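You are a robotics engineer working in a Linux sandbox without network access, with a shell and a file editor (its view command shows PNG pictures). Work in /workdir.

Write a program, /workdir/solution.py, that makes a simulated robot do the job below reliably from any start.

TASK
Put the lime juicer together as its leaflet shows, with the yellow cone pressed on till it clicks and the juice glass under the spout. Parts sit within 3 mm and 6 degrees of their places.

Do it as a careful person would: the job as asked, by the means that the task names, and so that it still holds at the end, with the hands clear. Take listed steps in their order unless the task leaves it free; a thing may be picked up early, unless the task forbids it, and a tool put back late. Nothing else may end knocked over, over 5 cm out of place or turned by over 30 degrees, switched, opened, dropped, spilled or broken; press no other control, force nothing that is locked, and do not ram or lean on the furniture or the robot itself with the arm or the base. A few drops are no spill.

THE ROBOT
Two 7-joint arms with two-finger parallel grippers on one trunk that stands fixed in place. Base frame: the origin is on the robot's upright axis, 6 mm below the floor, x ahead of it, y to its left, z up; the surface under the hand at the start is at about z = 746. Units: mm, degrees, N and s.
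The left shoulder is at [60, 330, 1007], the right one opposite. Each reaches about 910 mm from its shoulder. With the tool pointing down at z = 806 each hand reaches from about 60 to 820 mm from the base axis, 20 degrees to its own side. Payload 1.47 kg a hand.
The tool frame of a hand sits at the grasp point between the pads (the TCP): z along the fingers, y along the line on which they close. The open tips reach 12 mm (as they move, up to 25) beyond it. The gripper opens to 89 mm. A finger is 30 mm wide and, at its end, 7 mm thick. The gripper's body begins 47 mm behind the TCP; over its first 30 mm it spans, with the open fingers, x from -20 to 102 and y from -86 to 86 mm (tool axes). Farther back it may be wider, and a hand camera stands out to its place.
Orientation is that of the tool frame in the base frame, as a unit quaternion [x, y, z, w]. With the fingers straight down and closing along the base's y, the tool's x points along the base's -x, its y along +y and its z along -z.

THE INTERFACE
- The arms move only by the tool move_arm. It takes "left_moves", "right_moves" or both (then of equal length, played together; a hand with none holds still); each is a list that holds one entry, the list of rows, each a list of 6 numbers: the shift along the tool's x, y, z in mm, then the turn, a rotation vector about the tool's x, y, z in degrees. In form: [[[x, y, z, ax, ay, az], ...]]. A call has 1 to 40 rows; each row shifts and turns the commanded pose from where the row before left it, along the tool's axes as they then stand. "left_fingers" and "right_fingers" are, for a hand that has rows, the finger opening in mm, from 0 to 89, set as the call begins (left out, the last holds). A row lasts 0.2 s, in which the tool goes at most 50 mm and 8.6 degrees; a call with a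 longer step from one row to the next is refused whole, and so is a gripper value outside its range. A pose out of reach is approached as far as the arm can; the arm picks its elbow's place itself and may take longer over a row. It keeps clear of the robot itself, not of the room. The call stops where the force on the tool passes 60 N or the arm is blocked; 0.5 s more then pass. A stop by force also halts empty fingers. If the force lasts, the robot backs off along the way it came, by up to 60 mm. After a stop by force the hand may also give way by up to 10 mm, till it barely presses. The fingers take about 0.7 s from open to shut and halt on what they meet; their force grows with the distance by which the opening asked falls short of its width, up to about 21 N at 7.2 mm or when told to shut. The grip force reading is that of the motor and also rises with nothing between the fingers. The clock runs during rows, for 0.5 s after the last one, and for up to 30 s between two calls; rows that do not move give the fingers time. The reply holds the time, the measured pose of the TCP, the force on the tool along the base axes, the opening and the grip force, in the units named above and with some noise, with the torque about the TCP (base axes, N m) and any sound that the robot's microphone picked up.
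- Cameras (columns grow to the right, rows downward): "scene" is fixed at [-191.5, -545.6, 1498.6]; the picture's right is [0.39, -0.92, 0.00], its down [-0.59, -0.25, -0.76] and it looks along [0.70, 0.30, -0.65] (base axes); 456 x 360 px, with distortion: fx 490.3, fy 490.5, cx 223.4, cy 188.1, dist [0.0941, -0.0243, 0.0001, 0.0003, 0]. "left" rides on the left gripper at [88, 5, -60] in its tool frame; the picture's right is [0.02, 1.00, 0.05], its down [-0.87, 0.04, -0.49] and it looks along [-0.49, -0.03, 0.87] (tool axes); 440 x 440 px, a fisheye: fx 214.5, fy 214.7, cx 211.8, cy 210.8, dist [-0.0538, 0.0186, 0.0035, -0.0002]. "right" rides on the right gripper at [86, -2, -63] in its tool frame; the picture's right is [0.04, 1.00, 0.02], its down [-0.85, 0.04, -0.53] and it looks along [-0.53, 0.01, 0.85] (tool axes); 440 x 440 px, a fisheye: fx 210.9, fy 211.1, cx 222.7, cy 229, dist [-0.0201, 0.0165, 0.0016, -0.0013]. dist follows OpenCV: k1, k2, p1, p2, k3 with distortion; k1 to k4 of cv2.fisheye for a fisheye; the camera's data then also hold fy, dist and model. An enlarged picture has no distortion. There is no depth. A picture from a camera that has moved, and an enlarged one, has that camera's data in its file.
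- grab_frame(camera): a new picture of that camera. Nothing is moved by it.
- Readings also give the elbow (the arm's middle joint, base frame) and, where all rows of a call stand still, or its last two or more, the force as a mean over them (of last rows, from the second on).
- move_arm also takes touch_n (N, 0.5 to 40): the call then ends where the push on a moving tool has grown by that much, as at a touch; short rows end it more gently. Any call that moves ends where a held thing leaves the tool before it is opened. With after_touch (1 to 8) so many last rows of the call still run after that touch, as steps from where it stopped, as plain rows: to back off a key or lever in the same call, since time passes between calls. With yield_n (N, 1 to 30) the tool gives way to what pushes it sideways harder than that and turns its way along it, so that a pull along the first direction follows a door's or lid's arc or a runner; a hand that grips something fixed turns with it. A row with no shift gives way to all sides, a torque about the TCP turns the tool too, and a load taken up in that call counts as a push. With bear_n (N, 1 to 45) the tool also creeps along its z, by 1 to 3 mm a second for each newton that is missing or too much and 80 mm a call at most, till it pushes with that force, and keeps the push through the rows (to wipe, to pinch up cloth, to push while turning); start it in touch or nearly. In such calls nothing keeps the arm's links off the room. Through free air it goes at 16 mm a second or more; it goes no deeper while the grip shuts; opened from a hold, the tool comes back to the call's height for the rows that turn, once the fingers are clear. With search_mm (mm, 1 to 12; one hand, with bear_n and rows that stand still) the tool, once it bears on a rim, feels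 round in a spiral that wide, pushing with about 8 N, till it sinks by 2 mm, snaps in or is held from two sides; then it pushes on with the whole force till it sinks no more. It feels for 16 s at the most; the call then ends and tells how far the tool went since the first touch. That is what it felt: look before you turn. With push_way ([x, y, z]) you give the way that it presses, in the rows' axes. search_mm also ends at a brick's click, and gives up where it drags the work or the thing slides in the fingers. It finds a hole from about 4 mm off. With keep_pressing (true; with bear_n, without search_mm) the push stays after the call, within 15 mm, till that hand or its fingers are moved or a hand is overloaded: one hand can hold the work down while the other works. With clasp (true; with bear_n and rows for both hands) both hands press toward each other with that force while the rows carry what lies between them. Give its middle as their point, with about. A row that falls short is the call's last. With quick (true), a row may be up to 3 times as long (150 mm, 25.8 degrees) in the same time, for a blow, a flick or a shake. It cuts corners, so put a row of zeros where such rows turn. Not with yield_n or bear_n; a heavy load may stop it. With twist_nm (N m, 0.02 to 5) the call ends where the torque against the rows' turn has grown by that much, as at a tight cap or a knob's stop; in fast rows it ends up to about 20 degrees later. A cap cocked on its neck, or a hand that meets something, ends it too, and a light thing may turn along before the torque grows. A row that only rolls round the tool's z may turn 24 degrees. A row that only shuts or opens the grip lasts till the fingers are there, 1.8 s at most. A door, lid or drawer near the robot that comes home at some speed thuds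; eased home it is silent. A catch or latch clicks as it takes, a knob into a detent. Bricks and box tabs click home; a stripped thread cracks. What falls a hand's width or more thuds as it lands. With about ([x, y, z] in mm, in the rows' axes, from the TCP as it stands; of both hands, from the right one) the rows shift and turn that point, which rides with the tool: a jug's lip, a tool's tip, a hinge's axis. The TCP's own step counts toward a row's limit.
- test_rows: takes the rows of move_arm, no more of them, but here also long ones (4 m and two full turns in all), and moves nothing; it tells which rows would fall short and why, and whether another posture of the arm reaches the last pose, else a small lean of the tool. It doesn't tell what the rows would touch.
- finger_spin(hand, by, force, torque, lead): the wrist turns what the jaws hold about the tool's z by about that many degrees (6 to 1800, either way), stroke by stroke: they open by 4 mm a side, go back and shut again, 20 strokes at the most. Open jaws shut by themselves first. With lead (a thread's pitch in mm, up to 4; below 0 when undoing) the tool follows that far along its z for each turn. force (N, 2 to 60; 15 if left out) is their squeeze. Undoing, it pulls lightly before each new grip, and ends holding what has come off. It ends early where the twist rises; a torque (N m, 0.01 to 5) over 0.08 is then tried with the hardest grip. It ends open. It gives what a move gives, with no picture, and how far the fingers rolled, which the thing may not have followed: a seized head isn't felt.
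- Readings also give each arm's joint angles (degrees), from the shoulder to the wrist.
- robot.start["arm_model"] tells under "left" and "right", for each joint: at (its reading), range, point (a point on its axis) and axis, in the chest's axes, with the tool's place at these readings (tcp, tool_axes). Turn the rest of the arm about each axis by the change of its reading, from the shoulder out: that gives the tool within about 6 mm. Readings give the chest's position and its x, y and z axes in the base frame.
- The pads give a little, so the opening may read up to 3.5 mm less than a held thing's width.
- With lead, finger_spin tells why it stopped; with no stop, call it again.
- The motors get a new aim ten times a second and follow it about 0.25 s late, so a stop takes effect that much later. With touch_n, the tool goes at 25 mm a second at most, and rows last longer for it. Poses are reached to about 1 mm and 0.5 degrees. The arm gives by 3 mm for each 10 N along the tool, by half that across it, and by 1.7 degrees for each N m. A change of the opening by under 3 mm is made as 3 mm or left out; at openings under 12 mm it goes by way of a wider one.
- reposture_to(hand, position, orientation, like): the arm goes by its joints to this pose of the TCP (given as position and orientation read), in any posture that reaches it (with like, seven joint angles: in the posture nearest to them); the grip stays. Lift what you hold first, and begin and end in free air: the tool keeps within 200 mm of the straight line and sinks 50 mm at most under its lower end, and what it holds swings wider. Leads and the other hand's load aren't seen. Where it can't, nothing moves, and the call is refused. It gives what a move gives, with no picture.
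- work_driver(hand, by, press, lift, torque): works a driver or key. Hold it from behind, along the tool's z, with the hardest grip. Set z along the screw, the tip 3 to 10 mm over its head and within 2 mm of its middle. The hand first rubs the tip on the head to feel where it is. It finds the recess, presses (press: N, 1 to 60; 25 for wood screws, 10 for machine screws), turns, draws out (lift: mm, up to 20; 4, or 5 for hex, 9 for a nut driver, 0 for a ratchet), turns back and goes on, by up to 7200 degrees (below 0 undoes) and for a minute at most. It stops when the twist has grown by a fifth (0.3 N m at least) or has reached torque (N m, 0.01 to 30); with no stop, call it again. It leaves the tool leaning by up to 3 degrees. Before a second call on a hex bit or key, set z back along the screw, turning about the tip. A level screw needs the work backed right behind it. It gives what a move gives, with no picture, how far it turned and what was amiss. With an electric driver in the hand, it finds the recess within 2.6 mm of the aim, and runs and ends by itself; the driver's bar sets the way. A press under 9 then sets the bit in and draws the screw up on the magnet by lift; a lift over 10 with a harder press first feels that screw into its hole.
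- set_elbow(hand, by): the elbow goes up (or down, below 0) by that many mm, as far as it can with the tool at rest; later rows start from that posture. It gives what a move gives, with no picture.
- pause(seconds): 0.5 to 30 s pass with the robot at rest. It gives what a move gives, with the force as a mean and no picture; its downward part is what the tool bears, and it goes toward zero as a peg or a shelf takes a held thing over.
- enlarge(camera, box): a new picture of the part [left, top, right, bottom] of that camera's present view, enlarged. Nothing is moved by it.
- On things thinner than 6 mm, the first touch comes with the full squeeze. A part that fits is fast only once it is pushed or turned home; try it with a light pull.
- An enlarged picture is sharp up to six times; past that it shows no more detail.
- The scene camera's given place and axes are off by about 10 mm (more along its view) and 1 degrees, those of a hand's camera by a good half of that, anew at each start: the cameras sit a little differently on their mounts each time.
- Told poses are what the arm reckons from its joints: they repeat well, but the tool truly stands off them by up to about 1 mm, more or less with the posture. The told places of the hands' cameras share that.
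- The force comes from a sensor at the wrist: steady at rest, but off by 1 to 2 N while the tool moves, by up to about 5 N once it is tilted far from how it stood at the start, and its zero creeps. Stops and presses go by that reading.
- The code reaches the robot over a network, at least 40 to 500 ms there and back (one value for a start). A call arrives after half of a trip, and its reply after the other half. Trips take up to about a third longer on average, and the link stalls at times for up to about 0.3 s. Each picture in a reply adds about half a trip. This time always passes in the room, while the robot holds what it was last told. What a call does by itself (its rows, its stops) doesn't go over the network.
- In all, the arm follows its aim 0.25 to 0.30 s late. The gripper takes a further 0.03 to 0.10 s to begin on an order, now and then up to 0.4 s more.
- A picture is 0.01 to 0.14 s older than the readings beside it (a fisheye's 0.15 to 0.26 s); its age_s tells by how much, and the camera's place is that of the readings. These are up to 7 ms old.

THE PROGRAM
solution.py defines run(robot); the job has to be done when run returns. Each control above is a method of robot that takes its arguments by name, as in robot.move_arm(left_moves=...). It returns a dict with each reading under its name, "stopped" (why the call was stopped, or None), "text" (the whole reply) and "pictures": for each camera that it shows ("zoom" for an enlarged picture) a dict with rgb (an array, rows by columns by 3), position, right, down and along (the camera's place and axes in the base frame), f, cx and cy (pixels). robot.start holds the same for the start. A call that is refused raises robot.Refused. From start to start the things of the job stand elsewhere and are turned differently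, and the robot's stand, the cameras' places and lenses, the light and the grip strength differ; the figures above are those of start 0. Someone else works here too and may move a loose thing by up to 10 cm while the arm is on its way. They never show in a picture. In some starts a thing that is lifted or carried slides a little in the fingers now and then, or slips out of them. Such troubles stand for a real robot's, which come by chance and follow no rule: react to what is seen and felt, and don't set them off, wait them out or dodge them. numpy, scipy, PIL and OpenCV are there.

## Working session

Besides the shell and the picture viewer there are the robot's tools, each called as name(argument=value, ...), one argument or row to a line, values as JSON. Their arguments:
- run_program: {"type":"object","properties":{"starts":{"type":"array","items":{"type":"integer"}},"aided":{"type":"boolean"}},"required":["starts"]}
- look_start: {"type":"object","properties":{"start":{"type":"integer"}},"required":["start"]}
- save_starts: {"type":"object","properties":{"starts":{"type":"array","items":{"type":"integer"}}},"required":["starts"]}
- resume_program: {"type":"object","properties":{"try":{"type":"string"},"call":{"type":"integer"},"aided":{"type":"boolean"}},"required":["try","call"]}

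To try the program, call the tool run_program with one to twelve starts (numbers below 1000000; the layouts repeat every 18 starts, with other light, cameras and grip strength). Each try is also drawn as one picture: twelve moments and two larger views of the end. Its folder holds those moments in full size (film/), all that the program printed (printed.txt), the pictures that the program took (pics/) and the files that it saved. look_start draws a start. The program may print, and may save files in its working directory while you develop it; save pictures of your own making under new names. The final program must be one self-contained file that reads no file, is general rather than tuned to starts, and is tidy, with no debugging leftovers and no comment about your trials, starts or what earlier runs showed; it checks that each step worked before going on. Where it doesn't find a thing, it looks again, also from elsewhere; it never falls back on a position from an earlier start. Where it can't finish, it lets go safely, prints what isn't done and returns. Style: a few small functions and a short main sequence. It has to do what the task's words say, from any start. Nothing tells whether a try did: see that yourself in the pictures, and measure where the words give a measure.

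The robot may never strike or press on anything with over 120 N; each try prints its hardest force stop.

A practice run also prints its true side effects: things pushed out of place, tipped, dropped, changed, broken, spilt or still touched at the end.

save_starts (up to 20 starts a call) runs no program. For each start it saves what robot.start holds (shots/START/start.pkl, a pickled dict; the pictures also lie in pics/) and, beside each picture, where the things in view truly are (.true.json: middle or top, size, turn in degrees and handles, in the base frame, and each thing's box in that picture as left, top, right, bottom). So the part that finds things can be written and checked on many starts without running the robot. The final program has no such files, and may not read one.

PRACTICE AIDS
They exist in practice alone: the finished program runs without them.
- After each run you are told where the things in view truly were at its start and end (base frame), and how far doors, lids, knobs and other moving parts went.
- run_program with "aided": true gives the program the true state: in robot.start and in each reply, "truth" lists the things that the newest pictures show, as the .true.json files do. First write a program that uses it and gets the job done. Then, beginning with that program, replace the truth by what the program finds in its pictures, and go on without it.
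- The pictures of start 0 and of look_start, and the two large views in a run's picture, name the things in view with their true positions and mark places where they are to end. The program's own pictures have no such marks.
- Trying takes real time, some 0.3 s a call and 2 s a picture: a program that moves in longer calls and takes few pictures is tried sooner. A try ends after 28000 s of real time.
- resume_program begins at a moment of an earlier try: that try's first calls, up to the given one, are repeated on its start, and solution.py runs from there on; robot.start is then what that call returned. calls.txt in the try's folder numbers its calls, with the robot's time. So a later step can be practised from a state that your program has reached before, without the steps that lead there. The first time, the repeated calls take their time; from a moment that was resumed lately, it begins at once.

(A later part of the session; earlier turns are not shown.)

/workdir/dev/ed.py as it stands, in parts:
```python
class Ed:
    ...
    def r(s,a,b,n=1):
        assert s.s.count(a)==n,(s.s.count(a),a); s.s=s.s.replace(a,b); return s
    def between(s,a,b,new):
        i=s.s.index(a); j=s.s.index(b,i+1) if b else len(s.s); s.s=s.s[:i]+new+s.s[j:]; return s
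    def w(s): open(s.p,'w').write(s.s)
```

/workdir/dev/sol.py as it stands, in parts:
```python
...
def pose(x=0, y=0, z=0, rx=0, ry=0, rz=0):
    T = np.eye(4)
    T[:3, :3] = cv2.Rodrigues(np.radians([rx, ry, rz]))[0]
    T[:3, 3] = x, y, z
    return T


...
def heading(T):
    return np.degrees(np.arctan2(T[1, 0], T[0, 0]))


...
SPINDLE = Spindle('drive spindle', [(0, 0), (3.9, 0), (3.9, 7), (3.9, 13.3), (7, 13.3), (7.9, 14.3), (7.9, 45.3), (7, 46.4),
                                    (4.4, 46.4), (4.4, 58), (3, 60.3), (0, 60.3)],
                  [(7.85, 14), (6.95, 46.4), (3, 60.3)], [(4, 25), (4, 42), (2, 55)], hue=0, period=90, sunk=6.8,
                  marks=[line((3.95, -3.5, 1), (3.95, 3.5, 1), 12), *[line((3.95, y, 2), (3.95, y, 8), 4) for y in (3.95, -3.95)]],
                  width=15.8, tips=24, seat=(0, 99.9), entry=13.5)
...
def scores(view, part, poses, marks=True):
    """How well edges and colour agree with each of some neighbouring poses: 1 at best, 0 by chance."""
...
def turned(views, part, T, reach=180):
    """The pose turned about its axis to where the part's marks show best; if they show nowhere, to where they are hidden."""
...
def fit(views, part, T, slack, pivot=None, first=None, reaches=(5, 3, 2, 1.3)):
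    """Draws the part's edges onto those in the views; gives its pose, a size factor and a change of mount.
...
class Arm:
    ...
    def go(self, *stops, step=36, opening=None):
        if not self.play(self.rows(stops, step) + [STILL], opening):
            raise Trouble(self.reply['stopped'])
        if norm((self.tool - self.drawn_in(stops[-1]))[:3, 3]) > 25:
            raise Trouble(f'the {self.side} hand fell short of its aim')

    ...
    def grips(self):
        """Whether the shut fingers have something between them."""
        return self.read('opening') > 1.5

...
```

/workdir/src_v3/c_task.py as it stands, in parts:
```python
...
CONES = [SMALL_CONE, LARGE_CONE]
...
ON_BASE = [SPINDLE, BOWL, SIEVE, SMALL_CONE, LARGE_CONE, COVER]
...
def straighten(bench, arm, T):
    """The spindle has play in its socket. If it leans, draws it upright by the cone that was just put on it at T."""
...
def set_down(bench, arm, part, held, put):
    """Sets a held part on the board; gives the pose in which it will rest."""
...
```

```bash
cd /workdir && cat src/a_vision.py
```

```text
"""Puts the lime juicer together in the order of its leaflet.

Every part is known by its outline. The hand cameras find it by matching that outline to their
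pictures: on the board, again in the fingers, and once more in its seat. Units: mm, degrees, N.
"""
from collections import Counter, namedtuple
from dataclasses import dataclass
from functools import cached_property
from itertools import product

import cv2
import numpy as np
from numpy.linalg import inv, norm
from scipy.spatial.transform import Rotation


class Trouble(Exception):
    """A step did not work."""


# ---------------------------------------------------------------- poses (4 x 4 matrices)

def pose(x=0, y=0, z=0, rx=0, ry=0, rz=0):
    T = np.eye(4)
    T[:3, :3] = cv2.Rodrigues(np.radians([rx, ry, rz]))[0]
    T[:3, 3] = x, y, z
    return T


def six(T):
    """The shift and rotation vector of a pose."""
    return np.r_[T[:3, 3], Rotation.from_matrix(T[:3, :3]).as_rotvec(degrees=True)]


def apply(T, points):
    return points @ T[..., :3, :3].swapaxes(-1, -2) + T[..., None, :3, 3]


def wrap(angle, period=360):
    return (angle + period / 2) % period - period / 2


def heading(T):
    return np.degrees(np.arctan2(T[1, 0], T[0, 0]))


def tilt(T):
    return np.degrees(np.arccos(np.clip(T[2, 2], -1, 1)))


def span(reach, step):
    return np.arange(-(reach // step), reach // step + 1) * step


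def shifted(T, xs, ys):
    """Copies of a pose on a level grid round it."""
    copies = np.tile(T, (len(xs) * len(ys), 1, 1))
    copies[:, :2, 3] += list(product(xs, ys))
    return copies


# ---------------------------------------------------------------- the parts

def ring(r, z, x=0, n=0):
    """Edge points of a level circle: rows of place and direction."""
    a = np.linspace(0, 2 * np.pi, n or int(16 + r), endpoint=False)
    return np.c_[x + r * np.cos(a), r * np.sin(a), 0 * a + z, -np.sin(a), np.cos(a), 0 * a]


def line(a, b, n):
    way = np.subtract(b, a)
    return np.c_[a + (np.arange(n)[:, None] + .5) / n * way, np.tile(way / norm(way), (n, 1))]


def rectangle(x, y, z, n):
    corners = [(x, y, z), (-x, y, z), (-x, -y, z), (x, -y, z)]
    return [line(corners[k - 1], corners[k], n) for k in range(4)]


def sight_lines(points, eye, length, start=1.5):
    way = (eye - points) / norm(eye - points, axis=1)[:, None]
    return points[:, None] + np.arange(start, length, 2)[:, None] * way[:, None]


@dataclass(eq=False)
class Part:
    """A part in its own axes: z up from the middle of its foot, x toward the drip tray."""
    name: str
    section: list             # outline (radius, z) of its round body
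    rings: list               # circular edges (radius, z) that show in pictures
    patches: list             # circles (radius, z) that lie within its colour
    hue: float = None         # None: white, metal or clear
    marks: tuple = ()         # edges that show how it is turned
    period: float = 0         # turn after which it fits again; 0: it fits any way round
    clear: float = -1         # it is transparent up to this height
    least: float = .55        # the least score that it has in a free, close view
    sunk: float = 0           # how deep it stands in the board
    annex: tuple = (0, 0, 0)  # what stands out of its round body: up to x, half width, height
    width: float = 0          # grip: the opening,
    tips: float = 0           # the height of the finger tips,
    aside: float = 0          # the distance from its axis,
    brim: float = 0           # and the height below which a brim is in the fingers' way
    seat: tuple = (0, 0)      # its place (x, z) in the juicer
    entry: float = 0          # how far over its seat it meets the parts below
    drop: float = 0           # how far over its seat the finger tips come to rest
    play: float = 5           # how far off it may show in its seat; less where no rim guides it
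    size = 1.0                # common scale of the whole set, measured at the start

    @property
    def radius(self):
        return max(r for r, _ in self.section) * self.size

    @property
    def height(self):
        return max(z for _, z in self.section) * self.size

    @cached_property
    def raster(self):
        outline = np.int32(np.multiply(self.section, 5) + (0, 5))
        return cv2.erode(cv2.fillPoly(np.zeros((640, 400), np.uint8), [outline], 1), np.ones((3, 5), np.uint8))

    def holds(self, points):
        """Which of these points (own axes) lie in its opaque body."""
        p = points * (5 / self.size)
        row = np.clip(p[..., 2] + 5, 0, 639).astype(int)
        column = np.minimum(np.hypot(p[..., 0], p[..., 1]), 399).astype(int)
        return (self.raster[row, column] > 0) & (p[..., 2] > 5 * self.clear)

    def skin(self, step):
        """Points all over its surface, a step apart."""
        circles = np.vstack([np.linspace(a, b, int(norm(np.subtract(a, b)) / step) + 1, endpoint=False)
                             for a, b in zip(self.section, np.roll(self.section, -1, 0))])
        reach, half, height = self.annex
        annex = product(np.arange(reach, 50, -step), span(half, step), [height])
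        return np.vstack([*[ring(r, z, n=int(6.3 * r / step) + 4)[:, :3] for r, z in circles], *annex]) * self.size

    def marks_from(self, eye):
        return list(self.marks)

    def contour(self, eye):
        """The edge points at which its walls turn away from the eye: along their flanks and round their shoulders."""
        x, y, z = eye / self.size
        rows, toward, below = [], np.arctan2(y, x), np.pi
        for (r0, z0), (r1, z1) in zip(self.section, self.section[1:]):
            if z1 - z0 < 7.5:
                below = np.pi
                continue
            shown = np.arccos(np.clip((r0 + (z - z0) * (r1 - r0) / (z1 - z0)) / (np.hypot(x, y) + 1e-6), -1, 1))
            for a in (toward + shown, toward - shown) if np.sin(shown) > .3 else ():
                c, s = np.cos(a), np.sin(a)
                rows.append(line((r0 * c, r0 * s, z0), (r1 * c, r1 * s, z1), int(2 + (z1 - z0) / 4)))
            shoulder = ring(r0, z0)
            round_by = abs(wrap(np.arctan2(shoulder[:, 1], shoulder[:, 0]) - toward, 2 * np.pi))
            rows.append(shoulder[(below < round_by) & (round_by <= shown)])
            below = shown
        return rows

    def edges(self, eye, body=True, marks=True):
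        """The edge points that show from a place."""
        rows = [np.zeros((0, 6))] + marks * self.marks_from(eye)
        if body:
            rows += [ring(*circle) for circle in self.rings] + self.contour(eye)
        rows = np.vstack(rows) * self.size
        return rows[~self.holds(sight_lines(rows[:, :3], eye, 130)).any(1)]

    def paint(self, eye):
        """Points that show its colour, and points beside it that don't."""
        on = np.vstack([ring(*circle, n=16)[:, :3] for circle in self.patches])
        off = np.vstack([ring(r + 10, z, n=16)[:, :3] for r, z in [*self.patches, (self.radius - 3, 0)]])
        return on * self.size, off[~self.holds(sight_lines(off, eye, 100, -100)).any(1)]


class Board(Part):
    def paint(self, eye):
        """The pale table round the dark board, and the board's own border."""
        return [np.vstack([side for d in inset for side in rectangle(158 - d, 311 - d, 0, 6)])[:, :3] * self.size
                for inset in ((-10, -25), (8, 20))]


class Spindle(Part):
    def marks_from(self, eye):
        """The borders of those faces of its square foot that are turned to the eye."""
        turns = [pose(rz=a)[:3, :3] for a in (0, 90, 180, 270)]
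        return [mark @ np.kron(np.eye(2), R.T) for R in turns if eye @ R[:, 0] > 12 for mark in self.marks]


TRAY = 96.45                  # from the juicer's axis to the middle of its drip tray
DECK = 113.25                 # the height of the base's top face
BOARD = Board('draining board', [(0, 0)], [], [], marks=rectangle(158, 311, 0, 25), period=180)
BASE = Part('juicer base', [(0, 0), (57.25, 0), (57.25, 120.3), (52.3, 120.3), (52.3, DECK), (0, DECK)],
            [(57.25, 120.3), (52.3, 120.3), (57.4, 89.3), (57.4, 83.4)], [(54, 115)], period=360, annex=(135, 39.3, 12.9),
            marks=[ring(30.5, 12.9, TRAY), line((134.8, -25, 12.9), (134.8, 25, 12.9), 16),
                   *[line((62, y, 12.9), (118, y, 12.9), 16) for y in (39.3, -39.3)],
                   *rectangle(4.55, 4.55, DECK, 4)])
CUP = Part('drip cup', [(0, 0), (29.25, 0), (29.25, 15.6), (26.2, 15.6), (26.2, 4), (0, 4)],
           [(29.33, 15.6), (26.3, 15.6)], [(25, 12)], hue=86,
           width=58, tips=9, seat=(TRAY, 5.9), entry=7)
GRID = Part('drip grid', [(0, 0), (25.2, 0), (25.2, 13.8), (0, 13.8)], [(25.3, 13.8), (25.3, 0)], [(22.5, 14)], period=180,
            marks=[line((4.94 * k + d, -half, 13.8), (4.94 * k + d, half, 13.8), 5) for d in (.8, -.8)
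                   for k, half in zip(range(-3, 4), (14, 18, 20, 20, 20, 18, 14))],
            width=50.4, tips=8.5, seat=(TRAY, 9.9), entry=12, drop=5)
GLASS = Part('juice glass', [(0, 0), (20.1, 0), (25.6, 68.9), (23, 68.9), (18.6, 8.6), (0, 8.6)],
             [(25.6, 68.9), (23.15, 68.9), (20.1, 0), (18.8, 8.4)], [(17, 10)], clear=70, least=.27,
             width=50, tips=45, seat=(TRAY, 23.7), play=2)
SPINDLE = Spindle('drive spindle', [(0, 0), (3.9, 0), (3.9, 7), (3.9, 13.3), (7, 13.3), (7.9, 14.3), (7.9, 45.3), (7, 46.4),
                                    (4.4, 46.4), (4.4, 58), (3, 60.3), (0, 60.3)],
                  [(7.85, 14), (6.95, 46.4), (3, 60.3)], [(4, 25), (4, 42), (2, 55)], hue=0, period=90, sunk=6.8,
                  marks=[line((3.95, -3.5, 1), (3.95, 3.5, 1), 12), *[line((3.95, y, 2), (3.95, y, 8), 4) for y in (3.95, -3.95)]],
                  width=15.8, tips=24, seat=(0, 99.9), entry=13.5)
BOWL = Part('juice bowl', [(8.8, 0), (51, 0), (51, 7.4), (61, 16.5), (61, 39.5), (57.6, 39.5), (57.6, 19), (48, 9.8),
                           (48, 3), (13.6, 3), (13.6, 19.8), (8.8, 19.8)],
            [(61.1, 39.5), (57.8, 39.5), (61, 16.5), (48.2, 9.8), (13.4, 19.8), (8.85, 19.8)], [(57, 33)],
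            period=360, annex=(92, 9.3, 9.5),
            marks=[line((92, -8, 2.3), (92, 8, 2.3), 8),
                   *[line((64, y, 9.5), (89, y, 9.5), 12) for y in (9.3, 7.4, -7.4, -9.3)]],
            width=26.6, tips=6, seat=(0, 113.3), entry=47)
SIEVE = Part('pulp sieve', [(10.3, 0), (56.5, 0), (56.5, 14.8), (61, 14.8), (61, 29.8), (57.7, 29.8), (57.7, 18),
                            (53.5, 18), (53.5, 4), (10.3, 4)],
             [(61.05, 29.8), (57.8, 29.8), (61, 14.6), (10.2, 3.7)], [(56, 25)], hue=86,
             width=4.9, tips=20, aside=58.35, seat=(0, 138.2), entry=22)
SMALL_CONE = Part('yellow cone', [(0, 0), (28.6, 0), (28.6, 3.2), (20, 3.2), (20, 16), (16, 27), (10, 35), (4, 38.5), (0, 38.5)],
                  [(28.6, 3.2), (28.6, 0), (20, 3.2)], [(24, 3), (10, 27)], hue=45,
                  width=39.8, tips=6, brim=5.5, seat=(0, 146.1), entry=15, drop=4)
LARGE_CONE = Part('orange cone', [(24, 0), (28.6, 0), (28.3, 14), (24, 30), (17, 41), (6, 49.4), (0, 49.4), (0, 35), (24, 12)],
                  [(28.6, 0), (24, 0)], [(24, 6), (14, 35)], hue=22,
                  width=56.5, tips=4, seat=(0, 149.3), entry=36)
COVER = Part('dust cover', [(0, 0), (65.6, 0), (65.6, 10.9), (61, 30.4), (40.8, 55.8), (9.7, 55.8), (11.8, 69), (10, 71.3), (0, 71.3)],
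             [(65.4, 0), (65.6, 10.9), (57.6, 7.9), (40.8, 55.8), (9.7, 55.8), (11.8, 69), (10, 71.3)], [(7, 68)], hue=86, clear=56,
             width=23, tips=58, seat=(0, 159.9), entry=39)


# ---------------------------------------------------------------- seeing

class View:
    """One picture of a hand's camera. Its mount is the correction of the camera's told place."""

    def __init__(self, picture, mount, white, blur=1, blockers=()):
        self.picture, self.mount, self.blockers, self.tones = picture, mount, blockers, {}
        self.told = np.eye(4)
        self.told[:3] = np.transpose([picture[key] for key in ('right', 'down', 'along', 'position')])
        rgb = np.float32(picture['rgb'] / 255 / white)
        self.hsv = cv2.cvtColor(cv2.GaussianBlur(rgb, (0, 0), 1), cv2.COLOR_RGB2HSV)
        smooth = cv2.GaussianBlur(np.sqrt(rgb), (0, 0), .8)
        gx, gy = cv2.Sobel(smooth, -1, 1, 0) / 8, cv2.Sobel(smooth, -1, 0, 1) / 8
        self.slope = np.dstack([(gx * gx - gy * gy).sum(2), 2 * (gx * gy).sum(2)])
        power = cv2.GaussianBlur((gx * gx + gy * gy).sum(2), (0, 0), blur)
        self.grain = cv2.GaussianBlur(self.slope, (0, 0), blur) / (power + 3 * np.median(power) + 2e-5)[..., None]

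    @property
    def camera(self):
        return self.told @ self.mount

    @cached_property
    def shades(self):
        return np.log(cv2.GaussianBlur(np.float32(self.picture['rgb']), (0, 0), 1.5) + 5)

    def eye(self, T):
        return (inv(T) @ self.camera)[:3, 3]

    def pixels(self, T, points):
        return project(self.picture, apply(inv(self.camera) @ T, points))

    def outline(self, T, edges):
        """The pixels of edge points, and the directions across the edges there."""
        at = self.pixels(T, edges[:, :3])
        way = self.pixels(T, edges[:, :3] + edges[:, 3:] / 4) - at
        return at, way[..., ::-1] * (-1, 1) / (norm(way, axis=-1)[..., None] + 1e-9)

    def edges(self, part, T, **which):
        """The part's edge points that lie in the picture with nothing in front of them."""
        edges = part.edges(self.eye(T), **which)
        at = self.pixels(T, edges[:, :3])
        shown = ((at > 3) & (at < np.subtract(self.hsv.shape[1::-1], 4))).all(1)
        rays = sight_lines(edges[:, :3], self.eye(T), norm(self.eye(T))) if self.blockers else None
        for blocker, at in self.blockers:
            if blocker is not part:
                shown &= ~blocker.holds(apply(inv(at) @ T, rays)).any(1)
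        return edges[shown]

    def forget(self, things):
        """Blanks the edges of known things, so that they aren't taken for those of another."""
        for part, T in things.items():
            edges = self.edges(part, T)
            ends = [self.pixels(T, edges[:, :3] + d * edges[:, 3:]) for d in (-2.5, 2.5)]
            cv2.polylines(self.grain, np.int32(np.stack(ends, 1).round()), False, 0, 3)

    def tone(self, hue):
        """How well each pixel fits a hue; without one, how pale it is."""
        if hue not in self.tones:
            h, s, v = cv2.split(self.hsv)
            if hue is None:
                self.tones[hue] = 1.5 * np.log(v * (1 - s) + .05)
            else:
                slack = 20 if hue > 60 else 11
                self.tones[hue] = np.clip(2 - abs(wrap(h - hue)) / slack, 0, 1) * np.clip((s - .2) * 5, 0, 1)
        return self.tones[hue]


def project(picture, points):
    """The pixels of points given in the camera's axes."""
    x, y, z = points[..., 0], points[..., 1], points[..., 2]
    if picture.get('model') == 'fisheye':
        r = np.sqrt(x * x + y * y) + 1e-9
        angle = np.minimum(np.arctan2(r, z), 1.6)
        gain = angle * np.polyval([*picture['dist'][::-1], 1], angle * angle) / r
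    else:
        gain = 1 / np.maximum(z, 1)
    return np.stack([picture['f'] * gain * x + picture['cx'],
                     picture.get('fy', picture['f']) * gain * y + picture['cy']], -1)


def white_of(picture):
    """A camera's colour cast, from the brighter half of a wide view."""
    pixels = picture['rgb'][60:-60, 60:-60].reshape(-1, 3) + 1.
    pixels = pixels[pixels.sum(1) >= np.median(pixels.sum(1))]
    return np.median(pixels / pixels.mean(1)[:, None], 0)


def sample(image, at):
    return cv2.remap(image, np.float32(at), None, cv2.INTER_LINEAR, borderMode=cv2.BORDER_REPLICATE)


def across(image, at, normal):
    """How strongly an edge with this normal shows at these pixels."""
    value, nx, ny = sample(image, at), normal[..., 0], normal[..., 1]
    return value[..., 0] * (nx * nx - ny * ny) + value[..., 1] * 2 * nx * ny


def scores(view, part, poses, marks=True):
    """How well edges and colour agree with each of some neighbouring poses: 1 at best, 0 by chance."""
    middle = poses[len(poses) // 2]
    edges = view.edges(part, middle, marks=marks)
    if len(edges) < 8:
        return np.zeros(len(poses))
    shape = across(view.grain, *view.outline(poses, edges)).mean(1)
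    tone = view.tone(part.hue)
    on, off = (sample(tone, view.pixels(poses, points)).mean(1) for points in part.paint(view.eye(middle)))
    share = .15 if part.hue is None else .4
    return (1 - share) * shape + share * np.clip(on - off, -1, 1)


def turned(views, part, T, reach=180):
    """The pose turned about its axis to where the part's marks show best; if they show nowhere, to where they are hidden."""
    def worth(a):
        at = T @ pose(rz=a)
        shown = [(view, view.edges(part, at, body=False)) for view in views]
        return sum((across(view.grain, *view.outline(at[None], marks)) - .25).sum() / (len(marks) + 10)
                   for view, marks in shown if len(marks)) - min(abs(a), 15) / 150

    return T @ pose(rz=max(span(min(reach, part.period / 2), 1.5), key=worth))


def nearest_edges(view, T, edges, reach):
    """For each edge point the edge in the picture within about reach pixels: place, normal and weight."""
    at, normal = view.outline(T, edges)
    steps = span(2 * reach + 1, 1)
    power = across(view.slope, at[:, None] + steps[:, None] * normal[:, None], normal[:, None])
    g = np.sqrt(np.maximum(power, 0))
    peaks = (g[:, 1:-1] >= g[:, :-2]) & (g[:, 1:-1] > g[:, 2:])
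    worth = peaks * g[:, 1:-1] * np.exp(-.5 * (steps[1:-1] / reach) ** 2)
    k, strength = worth.argmax(1) + 1, worth.max(1)
    a, b, c = (g[np.arange(len(k)), k + d] for d in (-1, 0, 1))
    offset = steps[k] + np.clip(.5 * (a - c) / (a - 2 * b + c - 1e-9), -.5, .5)
    return at + offset[:, None] * normal, normal, np.minimum(strength / .02, 1) * (strength > .004)


def fit(views, part, T, slack, pivot=None, first=None, reaches=(5, 3, 2, 1.3)):
    """Draws the part's edges onto those in the views; gives its pose, a size factor and a change of mount.

    slack holds the errors to be expected: six of the pose (in the pivot's axes, else its own), then
    optionally one of the size and six of the camera's mount. first holds where each view alone shows it.
    """
    slack = np.pad(np.array(slack, float), (0, 13 - len(slack)))
    free = np.diag(slack)[:, slack > 0]
    pivot = T if pivot is None else pivot

    def unpack(x):
        d = free @ x
        grown = pose(*d[6] * (inv(pivot) @ T)[:3, 3])
        return pivot @ pose(*d[:6]) @ grown @ inv(pivot) @ T, 1 + d[6], pose(*d[7:])

    def as_seen(x):
        at, size, mount = unpack(x)
        return [view.camera @ inv(view.camera @ mount) @ at @ np.diag([size] * 3 + [1]) for view in views]

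    def misfit(x):
        return np.concatenate([((view.pixels(at, e[:, :3]) - aim) * normal).sum(1)
                               for view, at, e, (aim, normal, _) in zip(views, as_seen(x), edges, found)])

    x = np.zeros(free.shape[1])
    for reach in reaches:
        poses = first or as_seen(x)
        edges = [view.edges(part, at) for view, at in zip(views, poses)]
        if min(map(len, edges)) < 8:
            break
        found = [nearest_edges(view, at, e, reach) for view, at, e in zip(views, poses, edges)]
        strength = np.concatenate([weight for _, _, weight in found])
        J = np.transpose([misfit(x + step) for step in np.eye(len(x)) / 100] - misfit(x)) * 100
        for width in (99 if first else reach, reach, reach / 2, reach / 2):
            r = misfit(x)
            w = strength / (1 + (r / width) ** 2) / reach
            x = x - np.linalg.solve((J.T * w) @ J + np.eye(len(x)), J.T @ (w * r) + x)
        first = None
    return unpack(x)


def spot(view, part, guess, reach=8, depth=0, lean=0):
    """The part's pose near a guess, and its score. It may be off by reach, by depth in height, and lean."""
    ray = (view.camera - guess)[:3, 3]
    poses = np.concatenate([pose(*ray * dz / ray[2]) @ shifted(guess, span(reach, 1.5), span(reach, 1.5))
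                            for dz in span(depth, 4)])
    T = poses[scores(view, part, poses, marks=part is BASE).argmax()]
    slack = 2, 2, .3 + depth / 3, lean, lean, 0, .02
    T = fit([view], part, T, slack)[0]
    if part.period > 90:
        T = fit([view], part, turned([view], part, T, 20 if part is BASE else 180), (*slack[:5], 3, .02))[0]
    return T, scores(view, part, T[None])[0]


def find_board(views, level):
    """The draining board, an oblong that is darker and bluer than the table round it: its pose and a size factor."""
    def contrast(view, poses):
        table, board = (sample(view.shades, view.pixels(poses, points)) for points in BOARD.paint(None))
        red, green, blue = np.moveaxis(table - board, -1, 0)
        return (np.clip(np.minimum(green / .12, (red - blue) / .04), 0, 1) * (green < 1) * (red - blue < .3)).mean(1)

    found = []
    for turn in span(90, 4):
        poses = shifted(pose(550, 0, level, rz=turn), span(300, 15), span(600, 15))
        worth = sum(contrast(view, poses) for view in views)
        found.append((worth.max(), poses[worth.argmax()]))
    found.sort(key=lambda entry: -entry[0])
    best = [fit(views, BOARD, T, (15, 15, 5, 0, 0, 4, .01), reaches=(8, 5, 3, 2))[:2] for _, T in found[:3]]
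    return max(best, key=lambda entry: agreed(views, BOARD, entry[0][None] @ np.diag([entry[1]] * 3 + [1]))[0])


def agreed(views, part, poses, marks=True):
    """Scores over several views, of which one may be blocked."""
    each = np.sort([scores(view, part, poses, marks) for view in views], 0)
    return each[len(views) > 2:].mean(0)


def stances(part):
    """The ways in which a part that fell may lean or lie."""
    step, most = (12, 50) if part.radius > 50 else (18, 130)
    return [pose(rx=lean * np.cos(a), ry=lean * np.sin(a)) for lean in [*range(0, most, step), 180]
            for a in np.linspace(0, 2 * np.pi, int(360 / step * np.sin(np.radians(lean))) + 1, endpoint=False)]


def search(views, part, relief, middle, reach, fallen=False):
    """The likeliest pose of a part that rests within a reach (x, y) of a place, and its score."""
    skin, found = part.skin(6) * (1 - 2.5 / part.radius, 1 - 2.5 / part.radius, 1), []
    skin[:, 2] += part.sunk * (not fallen)
    for stance, x, y in product(stances(part) if fallen else [pose()], span(reach[0], 65), span(reach[1], 65)):
        tile = relief.dropped(middle @ shifted(pose(x, y) @ stance, span(32, 2.9), span(32, 2.9)), skin)
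        worth = agreed(views, part, tile, marks=False) - .3 * (tile[:, 2, 3] > relief.board[2, 3] + 2) * (not fallen)
        found.append((worth.max(), tile[worth.argmax()]))
    found.sort(key=lambda entry: -entry[0])
    best = [fit(views, part, T, (3, 3, 4, 8, 8) if fallen else (3, 3))[0] for _, T in found[:16 if fallen else 2]]
    best = [turned(views, part, T) if part.period > 90 else T for T in best]
    return max(((T, agreed(views, part, T[None])[0] - .08 * (tilt(T) > 140)) for T in best), key=lambda entry: entry[1])


class Relief:
    """A map of how high things stand on and round the board, in cells of 2 mm."""

    def __init__(self, board, things):
        self.board = board
        x, y = np.mgrid[-400:400:2, -560:560:2]
        table, leaflets, walls = -10 * ((abs(x) > 160) | (abs(y) > 313)), (x - 195) / .3, (abs(y) - 540) * 50
        self.maps = {0: np.float32(np.max([table, leaflets, walls], 0))}
        for part, T in things.items():
            points = apply(T, part.skin(1.4))
            np.maximum.at(self.maps[0], self.cells(points), points[:, 2] - board[2, 3])

    def cells(self, points):
        at = (apply(inv(self.board), points)[..., :2] / 2 + (200.5, 280.5)).astype(int)
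        return np.clip(at[..., 0], 0, 399), np.clip(at[..., 1], 0, 559)

    def gaps(self, points, margin=0):
        """How high points are over whatever stands within a margin round them."""
        if margin not in self.maps:
            self.maps[margin] = cv2.dilate(self.maps[0], cv2.getStructuringElement(cv2.MORPH_ELLIPSE, (margin + 1,) * 2))
        return points[..., 2] - self.board[2, 3] - self.maps[margin][self.cells(points)]

    def dropped(self, poses, skin):
        """The poses at the heights at which a body comes to rest."""
        poses[:, 2, 3] -= self.gaps(apply(poses, skin)).min(1)
        return poses
```

```bash
cd /workdir && cat ed.py 2>/dev/null || cat dev/ed.py; cat dev/z_dev.py; cat dev/lg.sh; sed -n 308,316p src/c_task.py; diff -r src src_v3 && echo same
```

```text
class Ed:
    def __init__(s,p): s.p='/workdir/'+p; s.s=open(s.p).read()
    def r(s,a,b,n=1):
        assert s.s.count(a)==n,(s.s.count(a),a); s.s=s.s.replace(a,b); return s
    def between(s,a,b,new):
        i=s.s.index(a); j=s.s.index(b,i+1) if b else len(s.s); s.s=s.s[:i]+new+s.s[j:]; return s
    def w(s): open(s.p,'w').write(s.s)


# ======== DEV WRAPPER (logging only)
import pickle as _pk, time as _time, traceback as _tb, builtins as _bi
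_LEAF=False; _LOG=open('log.txt','w'); _TR={}; _VIEWS=[]; _S={'n':0,'t':0,'elb':9999}
_TN={'yellow cone':'small cone','orange cone':'large cone'}
np.set_printoptions(precision=1,suppress=True,linewidth=200)
def _log(*a): _bi.print(f"[{_S['n']} {_S['t']:.0f}s]",*a,file=_LOG,flush=True)
_MAXSET=4; _DROP=.9; _SHIFT=0; _ONLY='cone cover'
def print(*a):
    _log('PRINT',*a); _bi.print(*[str(x)[:110] for x in a]); _S['set']=_S.get('set',0)+str(a[0]).startswith('Setback')
    if _S['set']>=_MAXSET: _S['set']=-99; raise RuntimeError('dev stop')
class _Proxy:
    def __init__(s,r): s._r=r; s.start=r.start; s.Refused=r.Refused; s._t(r.start)
    def _t(s,r):
        for t in r.get('truth') or []:
            o=_TR.get(t['name']); _TR[t['name']]=t
            if o and t['name']!=_S.get('part') and norm(np.subtract(o['centre'],t['centre']))>4: _log('TRUTH MOVED',t['name'],o['centre'],t['centre'],'yaw',o.get('yaw'),t.get('yaw'),'tilt',t.get('tilt'))
    def __getattr__(s,k):
        def f(**kw):
            sd='left' if 'left_moves' in kw else 'right'; fake=False
            if k=='move_arm' and _S.get('drop') is not None:
                rows=kw[sd+'_moves'][0]; j=_S['drop']; _S['drop']-=len(rows)
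                if j<len(rows):
                    _S['drop']=None; _S['set']=0; fake=True
                    if j: s._r.move_arm(**{**kw,sd+'_moves':[rows[:j]]}); _S['n']+=1
                    s._r.move_arm(**{sd+'_moves':[[[x/3 for x in rows[j]],STILL]],sd+'_fingers':_S['w']+7}); _S['n']+=1
                    kw={sd+'_moves':[[STILL]*2],sd+'_fingers':0}
            r=getattr(s._r,k)(**kw); _S['n']+=1
            if fake: r['stopped']='injected drop'; _log('EVENT DROP',_S['part'],r[sd+'_position'],'o',r[sd+'_opening'])
            _S['t']=r.get('time_s',_S['t']); s._t(r)
            if k in('move_arm','reposture_to','set_elbow'):
                sd=kw.get('hand') or ('left' if 'left_moves' in kw else 'right'); g=lambda n:r[f'{sd}_{n}']
                ex=[l[:170] for l in r['text'].split('\n') if not l.startswith(('left_','right_','chest','time_s','stops so far','head pan')) and 'joints allow' not in l]
                ex=['touch' if 'changed by as much' in l else l for l in ex]
                _S['elb']=min(_S['elb'],g('elbow')[2])
                _log('   mv',sd[0],len(kw[sd+'_moves'][0]) if k=='move_arm' else k[:3],g('position'),'F',g('contact_force'),'o',g('opening'),'j',[int(x) for x in g('joint angles')],'e',[int(x) for x in g('elbow')])
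                if ex and ex!=['touch']: _log('EVENT',ex)
            return r
        return f
def _true(part):
    t=_TR.get(_TN.get(part.name,part.name))
    if not t: return None
    return np.array(t['centre'])-pose(rz=t['yaw']-90)[:3,0]*part.size*{'juicer base':38.9,'juice bowl':15.5}.get(t['name'],0),t['yaw']-90,t['tilt']
def _err(part,T):
    g=_true(part); c=(T@pose(z=part.height/2))[:3,3]
    return f"{T[:3,3]} h{heading(T):.1f} t{tilt(T):.1f}"+(f" ERR {c-g[0]} yaw {wrap(heading(T)-g[1],part.period) if part.period else 0:.1f} truetilt {g[2]}" if g else '')
def _wrapf(name,after=None,before=None):
    f=globals()[name]
    def g(*a,**k):
        try:
            if before: before(*a,**k)
        except Exception as e: _log('devError',name,repr(e))
        r=f(*a,**k)
        try:
            if after: after(r,*a,**k)
        except Exception as e: _log('devError',name,repr(e))
        return r
    globals()[name]=g
_vi=View.__init__
def _vinit(s,picture,mount,white,blur=1,blockers=()):
    _vi(s,picture,mount,white,blur,blockers); s.k=len(_VIEWS)
    _VIEWS.append(dict(n=_S['n'],png=cv2.imencode('.png',picture['rgb'])[1],hand=_S.pop('hand',None),picture={k:v for k,v in picture.items() if k!='rgb'},mount=mount,white=white,blur=blur,size=Part.size,blockers=[(getattr(b,'name',None) or float(b.opening),T) for b,T in blockers],truth=dict(_TR),uses=[]))
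View.__init__=_vinit
def _a_scores(r,view,part,poses,*a,**k):
    if len(poses)==1: _S['score']=r[0]; _VIEWS[view.k]['uses'].append((part.name,poses[0],r[0]))
_wrapf('scores',_a_scores)
_wrapf('spot',lambda r,view,part,*a,**k:_log(' spot',part.name,f'v{view.k} score {r[1]:.2f}',_err(part,r[0])))
_wrapf('search',lambda r,views,part,*a,**k:_log(' search',part.name,'fallen' if k else '',f'v{views[0].k}.. {r[1]:.2f} cpu {_time.process_time()-_S["c"]:.0f}',_err(part,r[0])),lambda *a,**k:_S.update(c=_time.process_time()))
_wrapf('calibrate',lambda r,bench,arm:_log('CAL',arm.side,np.round(six(arm.mount),1).tolist(),f'size {Part.size:.4f} min {min(v["uses"][-1][2] for v in _VIEWS[-5:]):.2f}',_err(BASE,r)))
def _a_in(r,bench,arm,part,held):
    c=six(pose(z=-12)@r@inv(held)@pose(z=12))
    _log(' in_hand' if norm(c[[0,2,4]])<1.5 else 'SLID',part.name,f"v{len(_VIEWS)-1} slid/firm/used {[round(float(u[2]),2) for u in _VIEWS[-1]['uses'][-3:]]}",'change',c,_err(part,arm.tool@r))
_wrapf('in_hand',_a_in,lambda bench,arm,part,held:_S.update(hand=(arm.tool,held)))
def _dump(bench): return dict(base=bench.base,board=bench.board,loose={p.name:T for p,T in bench.loose.items()},fitted={p.name:T for p,T in bench.fitted.items()},workers=[a.side for a in bench.workers])
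def _b_plan(bench,part,T): _S.update(part=_TN.get(part.name,part.name)); _VIEWS[-1].setdefault('plans',[]).append((part.name,T,_dump(bench)))
_wrapf('plan',lambda r,bench,part,T:_log('PLAN' if r.to_seat else 'PLAN RELAY',part.name,r.arm.side,f'cost {r.cost:.1f}',*[f'| psi {r.arm.twist(t):.0f} lean {180-tilt(t):.0f} str {r.arm.stretch(t):.0f}' for t in r[2:4]],'crowd',crowding(bench.relief(part),np.array([r.take,raised(r.put,part.drop+1)]),part.width+16)),_b_plan)
_wrapf('hunt',lambda r,bench,views,part,*a:_log('HUNT',part.name,f'v{views[0].k} {r[1]:.2f}',_err(part,r[0])),lambda bench,views,part,*a:_VIEWS[views[0].k].update(hunt=(part.name,a,_dump(bench))))
_wrapf('lower',lambda r,bench,arm,part,held,seat:_log(' lowered',part.name,'tries',len(_VIEWS)-_S['v0'],(arm.tool@held-seat)[:3,3]),lambda *a:_S.update(v0=len(_VIEWS)))
_sd=Bench.seated
def _seated(bench,part,T,*a,**k):
    r=_sd(bench,part,T,*a,**k)
    if norm((T-bench.seat(part))[:3,3])<30: _log(' seated' if r else 'UNSEATED',part.name,six(inv(bench.seat(part))@T)[:3],f't{tilt(T):.1f}')
    return r
Bench.seated=_seated
_wrapf('standing_near',lambda r,bench,views,part,T,reach:reach or _log('INSPECT',part.name,f'v{views[0].k} {r[1]:.2f}',_err(part,r[0])))
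def _a_pick(r,bench,arm,part,T,take):
    if part.name not in _S['picked'] and _S['rng'].random()<_DROP and (not _ONLY or set(part.name.split())&set(_ONLY.split())): _S.update(drop=int(_S['rng'].integers(8,22)),w=part.width)
    _S['picked'].add(part.name)
_wrapf('pick',_a_pick)
_wrapf('let_go',None,lambda *a:_S.update(drop=None))
def _b_fit(bench,part):
    if part in bench.loose and part.name not in _S['shifted'] and _S['rng'].random()<_SHIFT:
        d=_S['rng'].uniform(-60,60,2); bench.loose[part]=pose(*d)@bench.loose[part]; _S['set']=0; _log('EVENT SHIFT',part.name,d)
    _S['shifted'].add(part.name)
_wrapf('fit_part',None,_b_fit)
_TS=[1.0,.983,.972,.987,1.012,.956,1.01,1.008,1.002,.989,.946,.95]
_run=run
def run(robot):
    _S.update(picked=set(),shifted=set(),rng=np.random.default_rng(int(robot.start['pictures']['left']['rgb'].sum())))
    p=_Proxy(robot); t0=_time.process_time()
    if _LEAF:
        for sd,y in (('left',190),('right',-190)):
            a=Arm(p,sd); c=project(a.lens,apply(inv(a.first_view.told),np.array([[875.,y,887]]))[0])
            p.enlarge(camera=sd,box=[int(v) for v in np.clip([c-75,c+75],0,439).flat])
    try: _run(p)
    except Exception: print('CRASH'); _log(_tb.format_exc())
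    if _TR:
        for c in ('scene','left','right'): p.grab_frame(camera=c)
        Part.size=sum(_TR['juicer base']['size']+_TR['dust cover']['size']+_TR['juice bowl']['size'])/1076.85
        b=_true(BASE); B=pose(*b[0]-(0,0,BASE.height/2),rz=b[1]); bad=[]; out=[]
        for part in ORDER:
            g=_true(part); e=g[0]-(B@pose(part.seat[0]*part.size,0,part.seat[1]*part.size+part.height/2))[:3,3]; y=wrap(g[1]-b[1],part.period) if part.period else 0
            out.append(f"{part.name.split()[-1]} {norm(e):.1f}"+(f"/{y:.0f}" if part.period else '')+(f"/t{g[2]}" if g[2] else ''))
            if norm(e)>3 or abs(y)>6 or g[2]>5: bad.append(part.name)
        _log('RESULT','OK' if not bad else f'BAD {len(bad)}',' '.join(out))
    _log(f"END cpu {_time.process_time()-t0:.0f} views {len(_VIEWS)} low elbow {_S['elb']}")
    _pk.dump(_VIEWS,open('views.pkl','wb'))
#!/bin/bash
# short summary of runs: lg.sh 014
for d in /workdir/runs/$1_start*; do echo "== $d"; grep -E "PRINT|EVENT|MOVED|RESULT|END|Error|SLID|UNSEAT|RELAY|HUNT" $d/log.txt | grep -v -E "dev stop|snap|CRASH|Setback: (injected|stopped in row.*held thing)" | sed "s,; the commanded pose.*,," | cut -c1-${2:-210}; done


def clear_of(part, T, tool, by):
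    """The pose of a gripping tool, lifted till its fingers are that far over the part."""
    return backed(tool, part.height - part.tips + part.width / 2 * np.sin(np.radians(tilt(T))) + by)


def lookout(part, tool):
    """From where a hand that holds the part sees past it to its seat."""
same
```

```bash
cd /workdir && cat > /tmp/e1.py <<'EOF'
import sys; sys.path[:0]=['/workdir','/workdir/dev']
from ed import Ed
e=Ed('src/c_task.py')
e.r("""    T = slid if scores(view, part, slid[None]) > scores(view, part, firm[None]) + doubt else firm
""","""    if scores(view, part, slid[None]) > scores(view, part, firm[None]) + doubt:
        T = firm = slid
""")
e.r("""        marked = fit([view], part, turned([view], part, T, 180 if part is SPINDLE else 20), (.5, .5, .5, 0, 0, 6))[0]
        T = T @ pose(rz=heading(inv(T) @ marked))
    if scores(view, part, T[None]) < .6 * part.least or not arm.grips():
""","""        marked = fit([view], part, turned([view], part, firm, 180 if part is SPINDLE else 20), (.5, .5, .5, 0, 0, 6))[0]
        T, firm = (at @ pose(rz=heading(inv(at) @ marked)) for at in (T, firm))
    if scores(view, part, firm[None]) < .6 * part.least or not arm.grips():
""")
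e.r("""            return straighten(bench, arm, seat @ pose(rz=turn)) if part in CONES else seat @ pose(rz=turn)
""","""            return centre(bench, arm, seat @ pose(rz=turn)) if part in ON_BASE else seat @ pose(rz=turn)
""")
e.between("def straighten(","def set_down(",'''def centre(bench, arm, T):
    """The parts on the base have play, and the spindle may lean. Draws the one just put at T toward the base's axis."""
    back = .8 * (bench.base - T)[:2, 3]
    if norm(back) < .6:
        return T
    arm.go(pose(*back, 1) @ arm.aim, step=1)
    return pose(*back) @ T


''')
e.w()
EOF
python3 /tmp/e1.py && sed -i "s/^_MAXSET=4; _DROP=.9; _SHIFT=0; _ONLY='cone cover'/_MAXSET=5; _DROP=0; _SHIFT=0; _ONLY=''/" dev/z_dev.py && ./build.sh && grep -n "CONES" src/c_task.py && grep -n _MAXSET= dev/z_dev.py
```

```text
6:CONES = [SMALL_CONE, LARGE_CONE]
538:    return sight(bench, arm, part, T, lean=2 * (not to_seat or part not in (SPINDLE, *CONES)))
9:_MAXSET=5; _DROP=0; _SHIFT=0; _ONLY=''
```

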